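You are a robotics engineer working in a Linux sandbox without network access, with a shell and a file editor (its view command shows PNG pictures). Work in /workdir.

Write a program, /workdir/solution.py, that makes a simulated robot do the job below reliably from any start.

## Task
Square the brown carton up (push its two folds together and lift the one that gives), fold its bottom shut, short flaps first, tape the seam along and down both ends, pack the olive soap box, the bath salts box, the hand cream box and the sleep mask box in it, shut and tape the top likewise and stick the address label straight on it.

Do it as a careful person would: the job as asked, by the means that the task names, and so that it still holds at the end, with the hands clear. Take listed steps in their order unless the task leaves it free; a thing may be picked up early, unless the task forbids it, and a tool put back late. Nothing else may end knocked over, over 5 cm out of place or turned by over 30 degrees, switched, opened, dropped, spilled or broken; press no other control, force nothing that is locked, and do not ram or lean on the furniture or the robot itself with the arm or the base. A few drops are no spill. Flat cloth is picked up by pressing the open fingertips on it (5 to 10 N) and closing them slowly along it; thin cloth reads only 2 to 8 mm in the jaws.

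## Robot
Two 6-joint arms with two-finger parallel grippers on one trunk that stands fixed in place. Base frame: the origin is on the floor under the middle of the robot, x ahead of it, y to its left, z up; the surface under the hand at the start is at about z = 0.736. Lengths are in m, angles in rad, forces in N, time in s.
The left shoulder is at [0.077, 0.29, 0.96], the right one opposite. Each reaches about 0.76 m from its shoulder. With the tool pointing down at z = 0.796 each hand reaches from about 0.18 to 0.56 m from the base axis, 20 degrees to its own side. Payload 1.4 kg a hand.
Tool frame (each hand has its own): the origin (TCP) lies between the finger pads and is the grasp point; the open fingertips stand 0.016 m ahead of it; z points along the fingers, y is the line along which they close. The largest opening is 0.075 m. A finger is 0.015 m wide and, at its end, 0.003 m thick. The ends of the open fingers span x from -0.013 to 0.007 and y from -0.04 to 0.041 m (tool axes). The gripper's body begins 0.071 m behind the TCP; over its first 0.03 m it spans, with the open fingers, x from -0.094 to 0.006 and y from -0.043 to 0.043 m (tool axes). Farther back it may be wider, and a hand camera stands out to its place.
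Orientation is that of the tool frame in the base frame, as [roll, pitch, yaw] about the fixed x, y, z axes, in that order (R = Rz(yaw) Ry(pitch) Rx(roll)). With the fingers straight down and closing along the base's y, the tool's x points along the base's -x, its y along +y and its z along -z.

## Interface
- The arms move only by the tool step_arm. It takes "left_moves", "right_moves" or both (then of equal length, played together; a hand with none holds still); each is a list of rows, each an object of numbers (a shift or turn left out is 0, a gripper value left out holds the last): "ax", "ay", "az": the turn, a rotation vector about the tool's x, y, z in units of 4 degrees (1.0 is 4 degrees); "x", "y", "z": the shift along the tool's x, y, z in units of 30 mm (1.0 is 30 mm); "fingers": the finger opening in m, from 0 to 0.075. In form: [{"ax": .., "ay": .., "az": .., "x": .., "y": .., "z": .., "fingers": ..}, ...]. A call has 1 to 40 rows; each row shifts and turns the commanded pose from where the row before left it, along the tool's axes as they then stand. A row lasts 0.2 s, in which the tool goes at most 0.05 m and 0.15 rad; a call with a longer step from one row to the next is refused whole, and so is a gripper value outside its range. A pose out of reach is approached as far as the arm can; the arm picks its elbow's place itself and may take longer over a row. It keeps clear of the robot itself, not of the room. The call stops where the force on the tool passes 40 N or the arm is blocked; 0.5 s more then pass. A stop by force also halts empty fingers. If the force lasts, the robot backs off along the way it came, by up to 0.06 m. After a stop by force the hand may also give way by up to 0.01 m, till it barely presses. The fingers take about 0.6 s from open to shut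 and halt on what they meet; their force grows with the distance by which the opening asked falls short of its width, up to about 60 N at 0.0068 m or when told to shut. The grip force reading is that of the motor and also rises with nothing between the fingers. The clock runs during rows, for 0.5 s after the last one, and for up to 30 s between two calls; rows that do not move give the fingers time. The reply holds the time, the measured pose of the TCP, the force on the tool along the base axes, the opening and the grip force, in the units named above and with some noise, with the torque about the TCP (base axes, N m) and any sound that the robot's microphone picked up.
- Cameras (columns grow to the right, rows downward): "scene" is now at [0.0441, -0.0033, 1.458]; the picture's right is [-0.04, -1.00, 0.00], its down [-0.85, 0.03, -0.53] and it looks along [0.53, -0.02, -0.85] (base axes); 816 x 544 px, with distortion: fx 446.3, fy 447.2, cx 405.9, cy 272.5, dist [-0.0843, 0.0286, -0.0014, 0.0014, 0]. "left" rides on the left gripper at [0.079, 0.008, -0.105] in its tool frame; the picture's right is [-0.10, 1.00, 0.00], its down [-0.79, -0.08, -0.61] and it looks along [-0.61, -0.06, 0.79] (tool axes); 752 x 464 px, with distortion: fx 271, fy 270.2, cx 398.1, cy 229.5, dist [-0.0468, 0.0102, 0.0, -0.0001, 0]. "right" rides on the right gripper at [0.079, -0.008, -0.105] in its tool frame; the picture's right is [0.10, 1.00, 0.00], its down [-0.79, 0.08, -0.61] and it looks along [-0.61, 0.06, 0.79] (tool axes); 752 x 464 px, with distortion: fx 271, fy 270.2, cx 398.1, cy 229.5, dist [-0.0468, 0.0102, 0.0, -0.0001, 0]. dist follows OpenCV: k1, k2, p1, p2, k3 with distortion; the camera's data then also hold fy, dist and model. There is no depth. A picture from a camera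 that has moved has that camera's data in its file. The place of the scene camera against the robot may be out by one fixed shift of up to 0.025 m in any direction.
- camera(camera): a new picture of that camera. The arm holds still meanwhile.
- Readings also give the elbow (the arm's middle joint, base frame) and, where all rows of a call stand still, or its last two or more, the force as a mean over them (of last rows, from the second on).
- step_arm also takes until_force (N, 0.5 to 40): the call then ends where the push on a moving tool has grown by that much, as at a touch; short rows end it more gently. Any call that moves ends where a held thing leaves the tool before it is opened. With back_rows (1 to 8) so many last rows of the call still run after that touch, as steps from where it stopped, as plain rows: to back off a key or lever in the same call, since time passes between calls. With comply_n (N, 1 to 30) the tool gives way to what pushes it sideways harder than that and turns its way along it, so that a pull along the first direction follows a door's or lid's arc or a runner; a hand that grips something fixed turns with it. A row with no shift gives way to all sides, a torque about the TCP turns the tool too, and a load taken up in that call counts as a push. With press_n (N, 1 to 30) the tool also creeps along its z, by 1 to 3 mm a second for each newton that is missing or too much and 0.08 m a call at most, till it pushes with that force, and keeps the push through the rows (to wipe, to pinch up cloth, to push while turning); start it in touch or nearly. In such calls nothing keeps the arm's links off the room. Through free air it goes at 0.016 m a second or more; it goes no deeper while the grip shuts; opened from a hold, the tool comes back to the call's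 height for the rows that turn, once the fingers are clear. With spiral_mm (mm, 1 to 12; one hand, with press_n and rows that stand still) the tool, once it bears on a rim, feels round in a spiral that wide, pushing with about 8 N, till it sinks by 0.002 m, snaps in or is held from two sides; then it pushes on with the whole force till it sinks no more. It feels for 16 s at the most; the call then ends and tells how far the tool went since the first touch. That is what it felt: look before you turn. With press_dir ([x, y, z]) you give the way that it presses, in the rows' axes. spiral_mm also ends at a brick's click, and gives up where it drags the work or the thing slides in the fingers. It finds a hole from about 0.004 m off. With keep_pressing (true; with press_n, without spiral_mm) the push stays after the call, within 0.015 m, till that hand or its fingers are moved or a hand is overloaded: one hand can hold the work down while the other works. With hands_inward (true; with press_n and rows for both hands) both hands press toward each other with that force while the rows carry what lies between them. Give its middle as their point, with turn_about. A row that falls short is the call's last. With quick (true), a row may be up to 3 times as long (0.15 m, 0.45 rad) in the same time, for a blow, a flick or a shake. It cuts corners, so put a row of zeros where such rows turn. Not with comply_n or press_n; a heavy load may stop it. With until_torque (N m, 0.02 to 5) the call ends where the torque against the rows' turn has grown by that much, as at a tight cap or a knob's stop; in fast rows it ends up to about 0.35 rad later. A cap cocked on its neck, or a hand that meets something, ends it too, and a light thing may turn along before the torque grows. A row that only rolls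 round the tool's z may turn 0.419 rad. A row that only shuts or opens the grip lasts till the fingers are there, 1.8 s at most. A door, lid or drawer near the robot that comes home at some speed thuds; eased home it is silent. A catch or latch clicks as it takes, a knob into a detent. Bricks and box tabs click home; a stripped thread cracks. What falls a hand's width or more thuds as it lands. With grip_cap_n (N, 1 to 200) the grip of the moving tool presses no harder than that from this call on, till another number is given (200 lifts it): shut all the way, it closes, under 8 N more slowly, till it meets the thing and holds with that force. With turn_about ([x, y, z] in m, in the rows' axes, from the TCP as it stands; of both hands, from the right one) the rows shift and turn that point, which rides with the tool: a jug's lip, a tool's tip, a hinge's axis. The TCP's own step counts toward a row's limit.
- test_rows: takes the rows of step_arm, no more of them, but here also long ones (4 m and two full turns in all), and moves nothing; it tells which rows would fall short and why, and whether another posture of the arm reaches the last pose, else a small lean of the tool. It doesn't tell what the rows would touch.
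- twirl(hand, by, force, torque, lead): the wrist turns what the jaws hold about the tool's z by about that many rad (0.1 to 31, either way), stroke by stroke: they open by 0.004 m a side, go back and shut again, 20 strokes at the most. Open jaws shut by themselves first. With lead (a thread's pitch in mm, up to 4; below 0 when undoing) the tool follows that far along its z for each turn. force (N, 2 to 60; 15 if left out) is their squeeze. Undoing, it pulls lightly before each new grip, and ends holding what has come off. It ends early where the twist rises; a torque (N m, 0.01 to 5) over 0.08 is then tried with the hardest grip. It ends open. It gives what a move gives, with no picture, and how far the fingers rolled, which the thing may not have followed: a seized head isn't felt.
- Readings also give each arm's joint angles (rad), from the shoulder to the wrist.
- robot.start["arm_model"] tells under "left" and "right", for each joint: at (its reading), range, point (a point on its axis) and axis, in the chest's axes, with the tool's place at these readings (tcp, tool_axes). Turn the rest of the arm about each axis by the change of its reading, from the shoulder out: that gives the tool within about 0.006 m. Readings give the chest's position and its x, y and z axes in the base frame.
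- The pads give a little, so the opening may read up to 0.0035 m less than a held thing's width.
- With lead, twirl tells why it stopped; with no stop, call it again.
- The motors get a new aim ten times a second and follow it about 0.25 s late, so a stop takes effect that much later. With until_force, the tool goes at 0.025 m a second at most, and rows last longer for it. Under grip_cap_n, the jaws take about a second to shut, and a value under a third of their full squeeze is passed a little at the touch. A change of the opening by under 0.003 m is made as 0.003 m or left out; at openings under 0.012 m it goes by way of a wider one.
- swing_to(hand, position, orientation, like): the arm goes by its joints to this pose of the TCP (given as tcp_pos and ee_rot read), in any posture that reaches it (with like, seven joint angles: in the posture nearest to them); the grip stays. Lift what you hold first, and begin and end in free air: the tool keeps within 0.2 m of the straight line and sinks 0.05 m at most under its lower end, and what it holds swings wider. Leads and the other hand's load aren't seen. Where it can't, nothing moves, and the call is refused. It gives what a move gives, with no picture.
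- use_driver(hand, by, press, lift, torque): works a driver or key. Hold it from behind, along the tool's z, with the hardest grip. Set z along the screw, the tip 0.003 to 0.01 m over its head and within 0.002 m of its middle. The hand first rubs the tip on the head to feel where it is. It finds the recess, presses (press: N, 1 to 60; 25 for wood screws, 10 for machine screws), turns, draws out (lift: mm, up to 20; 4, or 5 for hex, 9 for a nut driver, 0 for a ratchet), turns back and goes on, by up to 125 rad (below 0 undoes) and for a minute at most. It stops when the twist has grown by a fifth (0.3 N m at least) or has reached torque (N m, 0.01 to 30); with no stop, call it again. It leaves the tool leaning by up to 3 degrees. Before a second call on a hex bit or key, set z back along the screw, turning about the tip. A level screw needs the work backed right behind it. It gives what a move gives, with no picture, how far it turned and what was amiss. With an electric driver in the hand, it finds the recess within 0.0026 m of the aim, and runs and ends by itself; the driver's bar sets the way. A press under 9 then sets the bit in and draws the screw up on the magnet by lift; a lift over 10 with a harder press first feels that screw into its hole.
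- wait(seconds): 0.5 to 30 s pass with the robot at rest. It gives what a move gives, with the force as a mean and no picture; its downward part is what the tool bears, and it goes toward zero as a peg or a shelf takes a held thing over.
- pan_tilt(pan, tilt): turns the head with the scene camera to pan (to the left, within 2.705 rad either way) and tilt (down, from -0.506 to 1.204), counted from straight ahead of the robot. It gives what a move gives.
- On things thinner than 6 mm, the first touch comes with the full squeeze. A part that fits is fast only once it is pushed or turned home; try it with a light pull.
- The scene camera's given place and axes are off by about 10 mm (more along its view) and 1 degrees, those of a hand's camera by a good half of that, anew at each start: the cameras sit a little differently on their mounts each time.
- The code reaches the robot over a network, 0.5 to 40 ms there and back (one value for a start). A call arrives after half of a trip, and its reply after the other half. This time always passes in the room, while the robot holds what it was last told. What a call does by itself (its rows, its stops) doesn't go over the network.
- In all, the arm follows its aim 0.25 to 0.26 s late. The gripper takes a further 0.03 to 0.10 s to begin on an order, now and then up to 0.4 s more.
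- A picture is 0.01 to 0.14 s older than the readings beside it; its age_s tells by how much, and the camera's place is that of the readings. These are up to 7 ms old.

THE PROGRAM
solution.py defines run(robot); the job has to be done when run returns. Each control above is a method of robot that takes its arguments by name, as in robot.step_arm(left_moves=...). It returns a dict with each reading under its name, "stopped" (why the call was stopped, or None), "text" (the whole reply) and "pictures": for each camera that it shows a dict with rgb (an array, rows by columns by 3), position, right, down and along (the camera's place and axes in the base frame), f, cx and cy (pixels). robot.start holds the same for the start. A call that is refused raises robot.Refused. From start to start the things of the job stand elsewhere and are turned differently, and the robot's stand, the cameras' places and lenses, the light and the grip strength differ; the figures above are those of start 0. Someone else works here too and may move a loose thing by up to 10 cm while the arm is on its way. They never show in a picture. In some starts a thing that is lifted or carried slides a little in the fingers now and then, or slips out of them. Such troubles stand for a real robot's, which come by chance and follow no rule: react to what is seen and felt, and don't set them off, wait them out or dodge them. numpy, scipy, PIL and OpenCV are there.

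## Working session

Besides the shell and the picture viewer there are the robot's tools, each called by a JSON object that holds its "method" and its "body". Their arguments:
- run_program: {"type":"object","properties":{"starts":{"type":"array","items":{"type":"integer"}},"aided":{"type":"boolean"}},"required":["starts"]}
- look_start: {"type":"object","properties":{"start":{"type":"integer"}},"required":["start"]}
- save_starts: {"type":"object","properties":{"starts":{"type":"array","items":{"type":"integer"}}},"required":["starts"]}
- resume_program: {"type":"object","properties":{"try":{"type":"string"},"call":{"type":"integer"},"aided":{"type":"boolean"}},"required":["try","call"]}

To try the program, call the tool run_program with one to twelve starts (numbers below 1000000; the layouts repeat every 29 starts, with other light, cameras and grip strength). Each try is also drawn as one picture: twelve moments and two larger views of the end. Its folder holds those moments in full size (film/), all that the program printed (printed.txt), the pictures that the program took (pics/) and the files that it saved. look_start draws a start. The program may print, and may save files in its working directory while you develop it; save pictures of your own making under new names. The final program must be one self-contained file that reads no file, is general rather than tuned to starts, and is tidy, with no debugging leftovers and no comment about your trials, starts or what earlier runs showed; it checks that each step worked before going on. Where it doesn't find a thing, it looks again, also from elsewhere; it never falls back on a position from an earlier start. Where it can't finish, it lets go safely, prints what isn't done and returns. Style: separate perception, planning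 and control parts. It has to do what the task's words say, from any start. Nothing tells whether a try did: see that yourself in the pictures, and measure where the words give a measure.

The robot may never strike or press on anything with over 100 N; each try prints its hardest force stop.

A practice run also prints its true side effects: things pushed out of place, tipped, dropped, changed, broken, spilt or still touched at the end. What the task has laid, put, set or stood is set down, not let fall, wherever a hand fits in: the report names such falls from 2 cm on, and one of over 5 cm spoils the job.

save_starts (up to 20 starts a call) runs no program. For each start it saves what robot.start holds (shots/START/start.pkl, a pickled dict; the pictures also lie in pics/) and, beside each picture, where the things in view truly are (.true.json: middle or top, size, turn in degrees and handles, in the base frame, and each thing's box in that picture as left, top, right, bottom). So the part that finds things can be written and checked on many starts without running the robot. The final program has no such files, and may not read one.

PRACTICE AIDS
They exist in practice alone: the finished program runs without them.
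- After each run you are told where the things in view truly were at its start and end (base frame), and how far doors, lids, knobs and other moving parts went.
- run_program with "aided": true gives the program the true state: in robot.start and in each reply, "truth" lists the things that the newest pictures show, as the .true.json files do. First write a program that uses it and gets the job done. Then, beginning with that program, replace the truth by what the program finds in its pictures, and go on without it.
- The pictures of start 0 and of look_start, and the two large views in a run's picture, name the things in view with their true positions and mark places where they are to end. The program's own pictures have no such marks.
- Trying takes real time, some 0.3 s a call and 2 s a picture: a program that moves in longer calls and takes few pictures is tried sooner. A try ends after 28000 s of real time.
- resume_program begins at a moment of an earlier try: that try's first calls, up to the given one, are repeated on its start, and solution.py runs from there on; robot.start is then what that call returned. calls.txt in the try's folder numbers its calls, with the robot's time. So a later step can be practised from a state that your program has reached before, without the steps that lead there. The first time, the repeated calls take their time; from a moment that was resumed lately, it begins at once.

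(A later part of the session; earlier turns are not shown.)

View /workdir/tmp/m0.png

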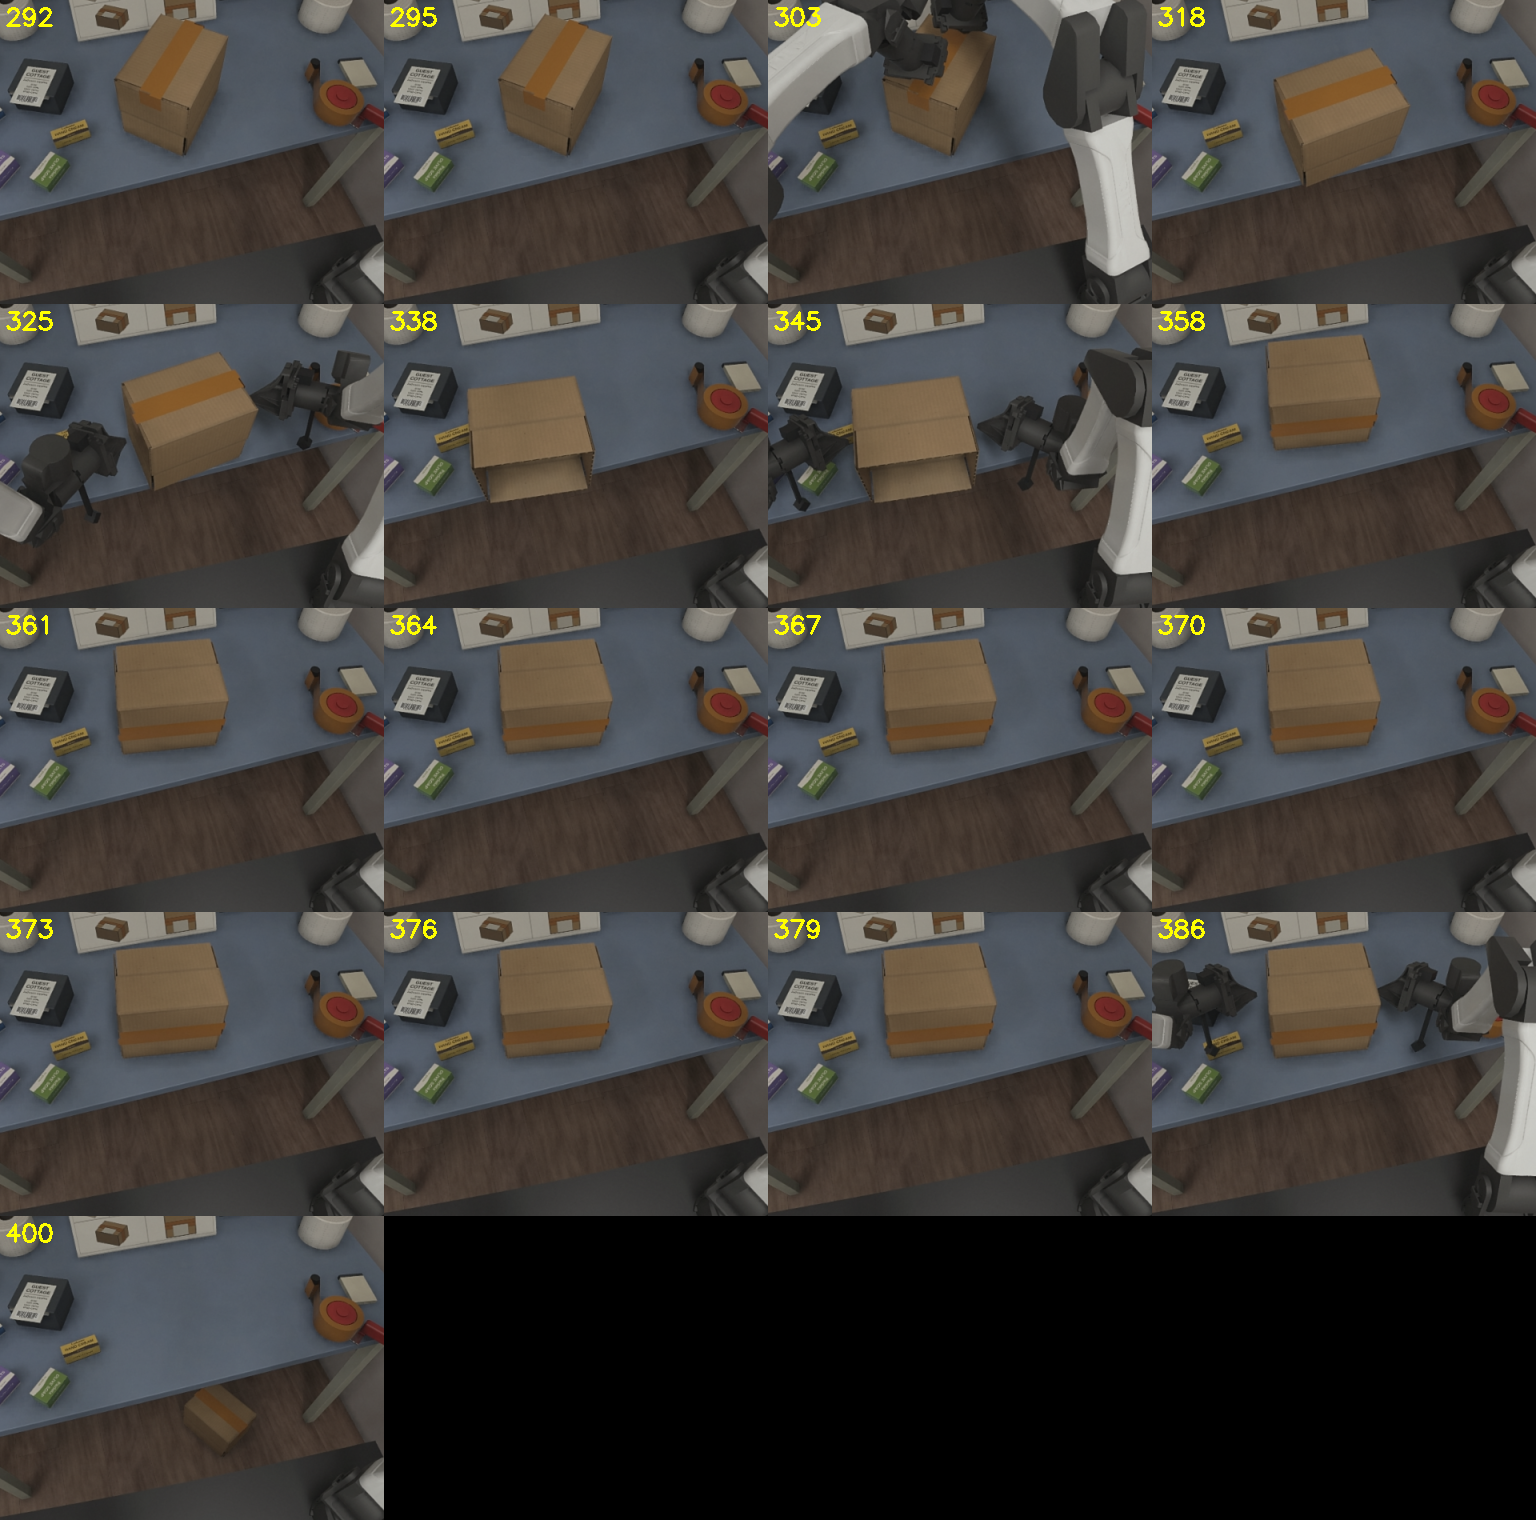

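```bash
cd /workdir && sed -n 318,345p runs/103_start118/calls.txt | tr '\n' ';'; echo; ls runs/103_start121/pics/*scene.png | sed 's/.*\///; s/_.*//' | tr '\n' ' '; cat runs/103_start118/pics/358_scene.json | head -c 600; sed -n '/^def tape_shares/,/^def /p' src/40_carton.py; sed -n '/^def ways_to_rest/,/^def /p' src/40_carton.py
```

```text
318 597.7 s step_arm;319 600.0 s step_arm;320 601.1 s step_arm;321 602.4 s step_arm;322 603.8 s step_arm;323 609.3 s step_arm;324 613.9 s step_arm;325 613.9 s camera;326 614.0 s camera;327 614.0 s camera;328 618.6 s camera;329 618.6 s camera;330 618.7 s camera;331 618.9 s camera;332 618.9 s camera;333 619.0 s camera;334 619.6 s camera;335 619.6 s camera;336 619.7 s camera;337 620.2 s camera;338 620.2 s camera;339 620.3 s camera;340 620.7 s camera;341 620.7 s camera;342 620.8 s camera;343 621.3 s camera;344 621.4 s camera;345 621.4 s camera;
000 006 065 072 100 107 117 140 145 157 165 181 185 207 223 229 239 244 248 288 291 294 297 300 303 306 309 315 326 332 341 347 357 363 367 393 396 399 402 405 408 411 414 420 431 437 446 451 455 493 496 499 502 505 508 511 514 517 520 523 526 529 532 535 538 541 544 547 550 553 556 559 562 565 568 571 574 577 580 583 586 589 592 595 598 601 604 607 610 613 616 621 630 636 646 {"position": [0.0434, -0.0181, 1.4589], "right": [-0.1979, -0.9802, 0.0], "down": [-0.8254, 0.1666, -0.5394], "along": [0.5288, -0.1067, -0.842], "f": 446.0, "cx": 405.9, "cy": 272.5, "fy": 447.0, "dist": [-0.0843, 0.0286, -0.0014, 0.0014, 0], "model": "radial", "age_s": 0.049}def tape_shares(pictures, carton):
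    """How much of the right end's strip, of the seam and of the left end's strip is taped; None for what is not in sight."""
    down, along = np.linspace(0.04, 0.015, 6), np.linspace(-0.1, 0.1, 21)
    shares = []
    for normal, line in ((X, [(END, 0.0, z) for z in down]), (UP, [(x, 0.0, TOP) for x in along]), (-X, [(-END, 0.0, z) for z in down])):
        points = place(carton.pose, np.array(line)[:, None] + np.outer((-0.008, 0.008, -0.045, 0.045), Y))
        worths = [unit(local(carton.pose, picture.view.pose[0]) - line[0]) @ normal * sample(picture.open, picture.view.project(points)).min()
                  for picture in pictures]
        best, asides = pictures[np.argmax(worths)], vec(-0.015, 0.0, 0.015)[:, None, None, None] * carton.pose[1][:, 1]
        colours = sample(np.dstack([best.light / 0.075, best.warm / 0.12, best.green / 0.035]), best.view.project(points + asides))
        unlike = norm(colours[:, :, :2] - colours[:, :, 2:].mean(2, keepdims=True), axis=3)
        shares.append(np.mean(unlike > 1, (1, 2)).max() if max(worths) > 0.2 else None)
    return shares
```

```bash
cd /workdir && ls && wc -l src/* solution.py && ls tries | tail -15
```

```text
dev
keep
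old
pics
runs
shots
solution.py
src
start0
tmp
   324 src/00_base.py
   145 src/05_things.py
   250 src/10_control.py
   159 src/20_pictures.py
   147 src/30_calib.py
   193 src/35_outlines.py
   187 src/40_carton.py
    90 src/45_senses.py
   126 src/50_plan.py
   194 src/55_rehearse.py
   822 src/60_moves.py
   100 src/70_perform.py
   378 src/80_job.py
  3115 solution.py
  6230 total
```

```bash
cd /workdir && cat src/70_perform.py src/80_job.py
```

```text
# ======================================================================================
# Control: performing a planned manoeuvre
# ======================================================================================

def go(rig, table, boxes, hand, goal, fingers=None, margins=(0.025, 0.008)):
    """Bring an arm to some joint angles, round the things."""
    fingers = {} if fingers is None or abs(fingers - rig.width(hand)) < 0.002 else {hand: fingers}
    space, start = Space(rig, table, boxes, **fingers), rig.arm[hand].joints(rig.aim[hand])
    if fingers or np.abs(goal - start).max() > 0.001:
        way = next(filter(None, (space.route(hand, start, goal, margin) for margin in margins)), None)
        if way is None:
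            raise Unfinished("the %s arm has no free way" % hand)
        rig.trim[hand] = np.zeros(6)
        rig.sweep(fingers, **{hand: way})


class Performance(Actor):
    """Plays a planned manoeuvre on the robot, and plans the rest anew after each look."""

    def __init__(self, rig, senses, plan):
        super().__init__(plan.chosen)
        self.rig, self.senses, self.plan = rig, senses, plan

    def see(self, sense, expected, *details):
        self.plan.seen.append(getattr(self.senses, sense)(expected, *details))
        if self.plan.ease() < TIGHT:
            self.plan.improve()
        if self.plan.ease(with_following=False) < -ROOMY:
            raise Unfinished("the work has moved out of reach")
        return self.plan.seen[-1]

    def go(self, hand, pose, fingers=None):
        go(self.rig, self.plan.space.table, self.plan.space.things + self.work, hand, self.rig.arm[hand].joints(pose), fingers)

    def travel(self, fingers=None, **poses):
        """Bring the hands through free air to poses, one after the other."""
        for hand, pose in poses.items():
            self.go(hand, pose, fingers)
        self.rig.settle(*poses)

    def rest(self, *hands):
        for hand in hands:
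            self.go(hand, WATCH[hand], 0.0)

    def move(self, step, fingers=None, hold=0, steer=(), settle=(), within=0.035, **ways):
        """Move in straight lines, by `step` a row. Then the hands in `steer` or `settle` make up for their lag."""
        self.rig.move(step, fingers, hold, **ways)
        for hand in ways:
            if self.rig.width(hand) < self.rig.load[hand].least:
                raise Unfinished("the %s hand has lost its hold" % hand)
            if norm(self.rig.lag(hand)) > within:
                raise Unfinished("the %s hand has slipped or is caught" % hand)
        self.rig.settle(*settle)
        for hand in steer:
            self.rig.steer(hand)

    def withdraw(self, hand, way):
        """Move up along the part of a way that lies above the hand."""
        self.rig.move(0.015, **{hand: [pose for pose in way[:-1] if pose[0][2] > self.rig.pose(hand)[0][2]] + way[-1:]})

    def grip(self, **openings):
        self.rig.grip(**openings)

    def take(self, hand, thickness, load=Load(), most=200):
        """Shut a hand on something that thick."""
        self.rig.grip(most, **{hand: 0.0})
        least = max(0.4 * thickness, thickness - 0.012, EMPTY)
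        if not least < self.rig.width(hand) < 1.2 * thickness + 0.005:
            self.release(hand, 0.025)
            raise Unfinished("the %s hand has missed its grip" % hand)
        self.rig.load[hand] = load._replace(source=self.rig.load[hand].source or self.rig.aim[hand][:2], least=max(least / 2, EMPTY))

    def bear(self, hand, load):
        """Say what a shut hand holds."""
        self.rig.load[hand] = load._replace(source=load.source or self.rig.load[hand].source, least=self.rig.load[hand].least)

    def release(self, hand, by):
        self.rig.load[hand], self.rig.trim[hand] = Load(), self.rig.trim[hand] * (self.rig.load[hand].weight < 2)
        self.rig.grip(**{hand: self.rig.width(hand) + by})

    def recover(self, manoeuvre, hand, pose):
        plan = best_plan(Space(self.rig, self.plan.space.table, self.plan.space.things), [partial(manoeuvre, hand=hand, pose=pose, work=self.work)])
        with suppress(Unfinished):
            plan.manoeuvre(Performance(self.rig, self.senses, plan))

    def let_go(self):
        """After a trouble: put back what is carried, and lift the hands off the work. Only the label stays in the fingers."""
        rig = self.rig
        with suppress(Unfinished):
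            rig.relax()
        for hand, load in sorted(rig.load.items(), key=lambda item: item[1].weight):
            if load.weight:
                self.recover(put_back, hand, load.source)
            with suppress(Unfinished):
                if rig.width(hand) > BOARD / 3:
                    self.release(hand, 0.025)
            if apart(rig.aim[hand], WATCH[hand])[0] > 0.05:
                self.recover(back_off, hand, rig.aim[hand])


# ======================================================================================
# The job
# ======================================================================================

ASIDE = {"left": (vec(0.18, 0.52, 1.0), tool(55, 10)), "right": (vec(0.17, -0.55, 1.0), tool(-60, 10))}
ROUGH_TABLE_HEIGHT = 0.736
ATTEMPTS = 8
SQUEEZES = ((0.0027, 0.002, (22, 27)), (0.0033, 0.001, (22, 28)), (0.002, 0.003, (22, 28, 33)))    # how deep each hand pushes, and how hard


class Bench:
    """What is known of the things on the table, and looking for them."""

    righted = False

    def __init__(self, rig, senses):
        self.rig, self.senses = rig, senses
        self.table = self.carton = self.gun = self.label = self.label_hold = None
        self.goods, self.packed = {}, {}

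    def things(self, *but):
        if self.carton is None:
            return []
        named = {name: [box] for name, box in self.goods.items()}
        named["carton"] = [self.carton.bounds()]
        named["gun"] = within_frame(self.gun, GUN_BOXES)
        named["label"] = within_frame(self.label, [FEEDER]) + [(self.label, LABEL_HALF)]
        return [box for name, boxes in named.items() if name not in but for box in boxes]

    def space(self, *but):
        return Space(self.rig, self.table, self.things(*but))

    def rest(self):
        for hand in HANDS:
            go(self.rig, self.table, self.things("carton") + self.carton.panels(), hand, self.rig.arm[hand].joints(WATCH[hand]), 0.0)

    def tour(self, hand, *stops):
        """Views by a hand's camera from some lists of joint angles."""
        views = []
        for pending in stops:
            while pending:
                goal = pending.pop(int(np.abs(pending - self.rig.joints(hand)).sum(1).argmin()))
                with suppress(Unfinished):
                    go(self.rig, self.table, self.things(), hand, goal, margins=[0.05])
                    views.append(self.rig.look(hand))
        go(self.rig, self.table, self.things(), hand, self.rig.arm[hand].joints(ASIDE[hand]), margins=(0.05, 0.03))
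        return views

    def survey(self):
        """Look at the table with all cameras, calibrate the robot on the flat carton, and find the things."""
        rig, senses = self.rig, self.senses
        for hand in HANDS:
            rig.anchor(hand)
        rig.sweep(dict.fromkeys(HANDS, OPEN), **{hand: [rig.arm[hand].joints(ASIDE[hand])] for hand in HANDS})
        rig.turn_head(-0.2, 1.0)
        first = [Picture(rig.look(), plan_grid(0.01, ROUGH_TABLE_HEIGHT)[25:55, 50:130].reshape(-1, 3))]
        self.table = senses.table = Table(first[0], ROUGH_TABLE_HEIGHT)
        flat = found(find_flat_carton(first[0], self.table), "flat carton")
        self.table.carve(first, [(flat, FLAT_HALF + 0.008)])
        goods = [point for name in GOODS for point in spot_goods(name, first, self.table)[:1]]
        beside = {"left": np.median(goods or [flat[0] + 0.35 * Y], 0), "right": (find_gun(first, self.table) or shifted(flat, -0.3 * Y))[0]}
        views = [first[0].view]
        for hand in HANDS:
            space = Space(rig, self.table, [])
            views += self.tour(hand, space.viewpoints(hand, flat[0], 8), space.viewpoints(hand, beside[hand], 3, (0.3, 0.4)))
        views.append(rig.look())
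        flat = senses.calibrate(views, flat)
        self.table = senses.table = Table(senses.picture(views[-1]), flat[0][2])
        pictures = [senses.picture(view) for view in views]
        senses.usual = {camera: np.median([picture.base for picture in pictures if picture.view.name == camera], 0) for camera in CAMERAS}
        self.goods = {name: found(find_goods(name, pictures, self.table), name) for name in GOODS}
        self.gun = found(find_gun(pictures, self.table), "tape gun")
        self.label = found(find_label(pictures, self.table), "label")
        self.carton = lying(flat, rad(2))
        self.table.carve(pictures, self.things("carton") + within_frame(self.gun, [GUN_ROOM])
                         + [(flat, FLAT_HALF), (self.label, LABEL_HALF + 0.03 * UP)])
        self.rest()

    def find(self, name, finder, places):
        """What finder(pictures) gives; if that is nothing, the hands' cameras look at some places from elsewhere."""
        self.rest()
        pictures = self.senses.pictures()
        thing = finder(pictures)
        for hand in HANDS:
            if thing is None:
                views = self.tour(hand, *(self.space().viewpoints(hand, point, 2, (0.28, 0.42), 0.05) for point in places))
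                pictures += map(self.senses.picture, views + [self.rig.look()])
                thing = finder(pictures)
                self.rest()
        return found(thing, name)

    def find_carton(self, expected):
        self.carton, guesses = expected, [expected] + ways_to_rest(expected, self.table.height, self.righted)
        self.carton = self.find("carton", lambda pictures: find_carton(self.senses.sights(pictures), guesses, doubts_at_rest), [expected.pose[0]])

    def find_gun(self, expected):
        self.gun = expected
        self.gun = self.find("tape gun", partial(find_gun, table=self.table), [expected[0]])

    def find_box(self, name, expected):
        """Find one of the goods that is not yet packed, on the table or in the carton; if it has moved, from close by."""
        self.goods[name] = known = expected, self.goods[name][1]
        places = [expected[0], self.carton.pose[0]]

        def finder(pictures):
            close = len(pictures) > len(CAMERAS)
            box = find_goods(name, pictures, self.table, known, tumbled=close)
            self.goods[name] = box or known
            places[0] = self.goods[name][0][0]
            return box if close or box and apart(box[0], expected)[0] < 0.012 else None

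        self.goods[name] = box = self.find(name, finder, places)
        if self.carton.shut(LOWER) and (np.abs(local(self.carton.pose, box[0][0])) < (LONG / 2, SHORT / 2, 1.0)).all():
            self.packed[name] = within_frame(invert(self.carton.pose), [self.goods.pop(name)])[0]

    def find_all(self):
        """Find the things anew: any of them may have been moved."""
        self.find_carton(self.carton)
        self.find_gun(self.gun)
        for name, (pose, _) in list(self.goods.items()):
            self.find_box(name, pose)
        if not self.label_hold or fit_label(self.senses.pictures(), self.label):
            self.label, self.label_hold = self.find("label", partial(find_label, table=self.table), [self.label[0]]), None


def merit(plan, wanted):
    """0 for a plan with the room wanted, and less by what it lacks; what is to follow may have a little less."""
    return min(plan.ease(with_following=False) - wanted, 0) + min(plan.ease() - wanted + TIGHT, 0)


def both_ways(box):
    return [((box[0][0], box[0][1] @ rot_z(half)), box[1]) for half in (0, np.pi)]


class Job(Bench):
    """The steps of the job. Each goes on from how the things are, and raises Unfinished unless it sees that it is done."""

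    attempt, hints = 0, ()

    # ---- Planning and making room

    def wanted_room(self):
        return TIGHT * (0.6 + self.attempt % 2)

    def plan(self, handled, *manoeuvres, attempts=2):
        return best_plan(self.space(*handled), manoeuvres, attempts, self.wanted_room(), self.hints)

    def perform(self, plan):
        if plan.ease(with_following=False) < -TIGHT * (1 + self.attempt / 2):
            raise Unfinished("the arms have no room for it")
        do, self.hints = Performance(self.rig, self.senses, plan), plan.hints()
        try:
            return plan.manoeuvre(do)
        except Unfinished:
            do.let_go()
            raise

    def arrange(self, handled, *groups):
        """A plan from the first of some groups of manoeuvres that has room enough, for which the goods and the gun are moved if need be."""
        loose, options = tuple(name for name in ("gun", *self.goods) if name not in handled), []
        for manoeuvres, ignored in itertools.product(filter(None, groups), dict.fromkeys([(), tuple(self.goods), loose])):
            plan = self.plan([*handled, *ignored], *manoeuvres, attempts=3 + self.attempt)
            options.append((merit(plan, self.wanted_room()) - TIGHT / 3 * len(options), plan, ignored))
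            if max(option[0] for option in options) >= -TIGHT / 3 * len(options):
                break
        _, plan, ignored = max(options, key=lambda option: option[0])

        def ease_with(boxes):
            return plan.within(Space(self.rig, self.table, plan.space.things + boxes)).ease() - min(plan.ease(), TIGHT)

        for name in ignored:
            if ease_with(within_frame(self.gun, GUN_BOXES) if name == "gun" else [self.goods[name]]) < -0.001:
                (self.lay_gun_ready if name == "gun" else partial(self.lay_box_aside, name))(
                    lambda boxes: ease_with([(pose, half + 0.01) for pose, half in boxes]) > -0.001)
        return plan.within(self.space(*handled))

    def work_on_carton(self, manoeuvre, *handled, most_shifts=1):
        """Perform a manoeuvre on the carton, after shifting that to a better place if need be."""
        for shifts_left in range(most_shifts, -1, -1):
            direct = partial(manoeuvre, carton=self.carton)
            plan = self.arrange(["carton", *handled], [direct], shifts_left and shifts(self.carton, manoeuvre))
            if plan.manoeuvre is direct:
                return self.perform(plan)
            self.find_carton(self.perform(plan))

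    def work_on_gun(self, *manoeuvres):
        """Perform one of some manoeuvres on the gun, after bringing that to a better place if need be."""
        manoeuvres = [partial(manoeuvre, yaw=yaw) for yaw in (0, 180) for manoeuvre in manoeuvres]

        def plan(*ways):
            return self.plan(["gun"], *(partial(way, gun=self.gun) for way in ways), attempts=2 + self.attempt)

        for shifts_left in (2, 1, 0):
            best = direct = plan(*manoeuvres)
            for shifting in ([partial(shift_gun, yaw=yaw, following=one) for yaw in (0, 180) for one in (manoeuvres[0], manoeuvres[-1])],
                             [partial(draw_gun, yaw=yaw) for yaw in (0, 180)]):
                if shifts_left and best.ease() < -TIGHT / 2:
                    best = max(best, plan(*shifting), key=Plan.ease)
            self.find_gun(self.perform(best))
            if best is direct:
                return

    def move_gun(self, *goals):
        self.work_on_gun(*(partial(move_gun, goal=goal) for goal in goals))

    def ease_of_taking(self, gun):
        return Plan(self.space("gun", "carton"), lambda do: take_gun(do, gun, taping_grip(do))).ease()

    def lay_gun_ready(self, harmless=lambda boxes: True):
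        """Lay the gun out of the way and, if it can be, so that it can be taken for taping."""
        def places(wish):
            return self.space("gun").free_places(wish, (0.06, 0.06, 0.3), GUN_BALLS, GUN_FEET, 0.012)

        ready = (gun for gun in places((vec(0.46, -0.58, self.gun[0][2]), rot_z(rad(40))))
                 if all(self.ease_of_taking(swung(gun, gun[0], yaw * UP)) > TIGHT for yaw in (-0.08, 0.08)))
        goals = (gun for gun in itertools.chain(ready, places(self.gun)) if harmless(within_frame(gun, GUN_BOXES)))
        self.move_gun(*itertools.islice(goals, 5))

    def neighbours(self, name):
        return [box for other, box in self.goods.items() if other != name]

    def lay_box(self, name, wish, suits):
        """Lay one of the goods near a point, in a place for which suits(box) holds."""
        def takings():
            return [dict(hand=hand, name=name, box=box) for box in both_ways(self.goods[name]) for hand in self.hands_for(box[0][0])]

        def moving():
            return self.plan(["carton", *self.goods], *(partial(move_box, **taking, goal=goal, around=self.carton.panels() + self.neighbours(name))
                                                        for pair in goals for taking in takings() for goal, _ in pair), attempts=1)

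        (middle, _), half = self.goods[name]
        places = (pose for spread, margin in (((0.08, 0.08, 2.0), 0.02), ((0.08, 0.2, 2.0), 0.012), ((0.1, 0.5, 2.0), 0.01)) for pose in
                  self.space(name).free_places((vec(*wish, middle[2]), np.eye(3)), spread, filling(half, 0.012), CORNERS[::2] * half, margin))
        goals = list(itertools.islice((both_ways((pose, half)) for pose in places if any(map(suits, both_ways((pose, half))))), 4))
        plan = moving()
        if plan.ease() < 0:
            drawing = self.plan([name], *(partial(draw_box, **taking) for taking in takings()), attempts=3)
            if drawing.ease() > plan.ease():
                self.find_box(name, self.perform(drawing))
                plan = moving()
        self.find_box(name, self.perform(plan))

    def lay_box_aside(self, name, harmless):
        """Lay one of the goods out of the way, where it can easily be taken."""
        space, around = self.space("carton", *self.goods), self.carton.panels() + self.neighbours(name)
        self.lay_box(name, (0.36, 0.25), lambda box: any(
            Plan(space, lambda do: pick_box(do, hand, name, box, box_grip(do, box[1], -30, -10, 20), around)).ease() > 0
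            for hand in self.hands_for(box[0][0])) and harmless([box]))

    def hands_for(self, point):
        """The hands that reach a point on the table with ease, or else the nearer one."""
        distances = {hand: norm((point - self.rig.arm[hand].shoulder)[:2]) for hand in HANDS}
        return [hand for hand in HANDS if distances[hand] < max(0.52, min(distances.values()) + 0.03)]

    # ---- The steps

    def square_up(self):
        if not self.carton.stands() and self.carton.angle < rad(17):
            *depths, forces = SQUEEZES[self.attempt % len(SQUEEZES)]
            self.find_carton(self.work_on_carton(partial(open_up, depths=dict(zip(HANDS, depths)), forces=forces)))
            if self.carton.angle < rad(17):
                raise Unfinished("it has stayed flat")
        if not self.carton.stands():
            self.find_carton(self.work_on_carton(stand_up))
        if not self.carton.stands():
            raise Unfinished("it does not stand")

    def fold(self):
        """Fold the upper flaps so far that they can be pressed shut."""
        def folded(walls, degrees):
            return self.carton.flaps[UPPER, list(walls)].min() > rad(degrees) and abs(self.carton.angle - SQUARE) < rad(8)

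        tallest = max((2 * half[2] for _, half in self.packed.values()), default=0.0)
        deepest = min(90 + deg(np.arcsin(min((2 * SHORT_HINGE - BOARD - tallest) / FLAP, 1.0))), DEEPEST)
        for manoeuvre, walls, degrees in ((partial(tuck, deepest=deepest), [LEFT], 50), (partial(fold, deepest=deepest), range(4), 26), (crease, SIDES, 36)):
            if not folded(walls, degrees):
                self.find_carton(self.work_on_carton(manoeuvre))
            if not folded(walls, degrees):
                raise Unfinished("the flaps have sprung back")

    def taped(self):
        shares = tape_shares(self.senses.pictures(), self.carton) if self.carton.shut(UPPER) else []
        return min((share - least for share, least in zip(shares, (0.45, 0.7, 0.7)) if share is not None), default=-1.0) >= 0

    def seal(self):
        if self.taped():
            return
        if self.ease_of_taking(self.gun) < TIGHT / 2:
            self.lay_gun_ready()
        self.fold()
        self.find_carton(self.work_on_carton(partial(tape, gun=self.gun), "gun"))
        if not self.taped():
            raise Unfinished("the tape does not hold all the way")

    def turn_over(self):
        height, halves = self.table.height, [self.goods[name][1] for name in GOODS]
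        if self.carton.stands() and self.carton.shut(UPPER):
            self.find_carton(self.work_on_carton(partial(lay_down, height=height)))
        if not self.carton.stands():
            self.righted = True
            self.find_carton(self.perform(self.plan(["carton"], *(
                partial(set_upright, carton=self.carton, height=height, following=partial(try_packing, halves=halves, hand=hand))
                for hand in HANDS), attempts=1)))
        if not (self.carton.stands() and self.carton.shut(LOWER)):
            raise Unfinished("it does not stand on its bottom")

    def pack(self, name):
        """Pack one of the goods; first the carton or the box is moved, if no hand can both take it and put it in."""
        def packing(hand, box):
            return partial(pack, carton=self.carton, hand=hand, name=name, box=box, packed=packed, loose=self.neighbours(name))

        packed, handled = list(self.packed.values()), ["carton", *self.goods]
        for moves_left in (2, 1, 0) * (name in self.goods):
            box = self.goods[name]
            trials = [partial(try_packing, halves=[box[1]], hand=hand, packed=packed) for hand in HANDS]
            trial = self.plan(["carton"], *(partial(one, carton=self.carton) for one in trials))
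            taker, enough, self.hints = trial.manoeuvre.keywords["hand"], min(trial.ease(), TIGHT) - 0.002, trial.chosen
            plan = self.plan(handled, *(packing(hand, one) for hand in self.hands_for(box[0][0]) for one in both_ways(box)), attempts=1)
            if plan.ease() > max(enough, 0) or not moves_left:
                self.packed[name] = self.perform(plan)
                del self.goods[name]
                return self.find_carton(self.carton)
            if trial.ease() > 0 or moves_left == 1:
                space = self.space(*handled)
                self.lay_box(name, (0.38, 0.2 if taker == "left" else -0.02), lambda box: taker in self.hands_for(box[0][0])
                             and Plan(space, packing(taker, box), trial.chosen).ease() > enough)
            else:
                self.find_carton(self.perform(self.plan(["carton"], *(shift for one in trials for shift in shifts(self.carton, one)))))

    def stick_label(self):
        if not self.label_hold:
            self.label_hold = self.work_on_carton(partial(take_label, label=self.label), "label")
        if self.rig.load["left"].source:
            hold = self.work_on_carton(partial(show_label, hold=self.label_hold), most_shifts=0)
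            self.work_on_carton(partial(lay_label, hold=hold), most_shifts=0)
        self.find_carton(self.carton)
        goal = compose(self.carton.pose, LABEL_SPOT)
        label = self.find("label on the carton", partial(fit_label, guess=goal, spread=(0.015, 0.015, 0.0005, 0.1)), [goal[0]])
        self.work_on_carton(partial(smooth_label, label=label), most_shifts=0)
        self.rest()
        if apart(label, goal)[1] > rad(8):
            print("The label is not straight.")

    def return_gun(self):
        self.move_gun(self.senses.gun_home)
        near(self.gun, self.senses.gun_home, "tape gun")

    def steps(self):
        return [("finding the things", self.survey), ("squaring the carton up", self.square_up),
                ("shutting and taping the bottom", self.seal), ("turning the carton over", self.turn_over),
                *(("packing the " + name, partial(self.pack, name)) for name in GOODS),
                ("shutting and taping the top", self.seal), ("sticking the label on", self.stick_label),
                ("putting the tape gun back", self.return_gun)]

    def carry_out(self, name, step):
        """Try a step until it is done; gives whether it is."""
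        for self.attempt in range(ATTEMPTS):
            try:
                if self.attempt and self.carton:
                    self.find_all()
                    if self.gun[1][2, 2] < 0:
                        self.work_on_gun(right_gun)
                step()
                return True
            except Unfinished as trouble:
                print("Trouble with %s: %s." % (name, trouble))
        return False


def run(robot):
    rig = Rig(robot)
    job = Job(rig, Senses(rig))
    undone = list(itertools.dropwhile(lambda step: job.carry_out(*step), job.steps()))
    if len(undone) > 1 and job.senses.gun_home and job.carry_out(*undone[-1]):
        undone.pop()
    print("Not done: %s." % ", ".join(name for name, _ in undone) if undone else "All done.")
```

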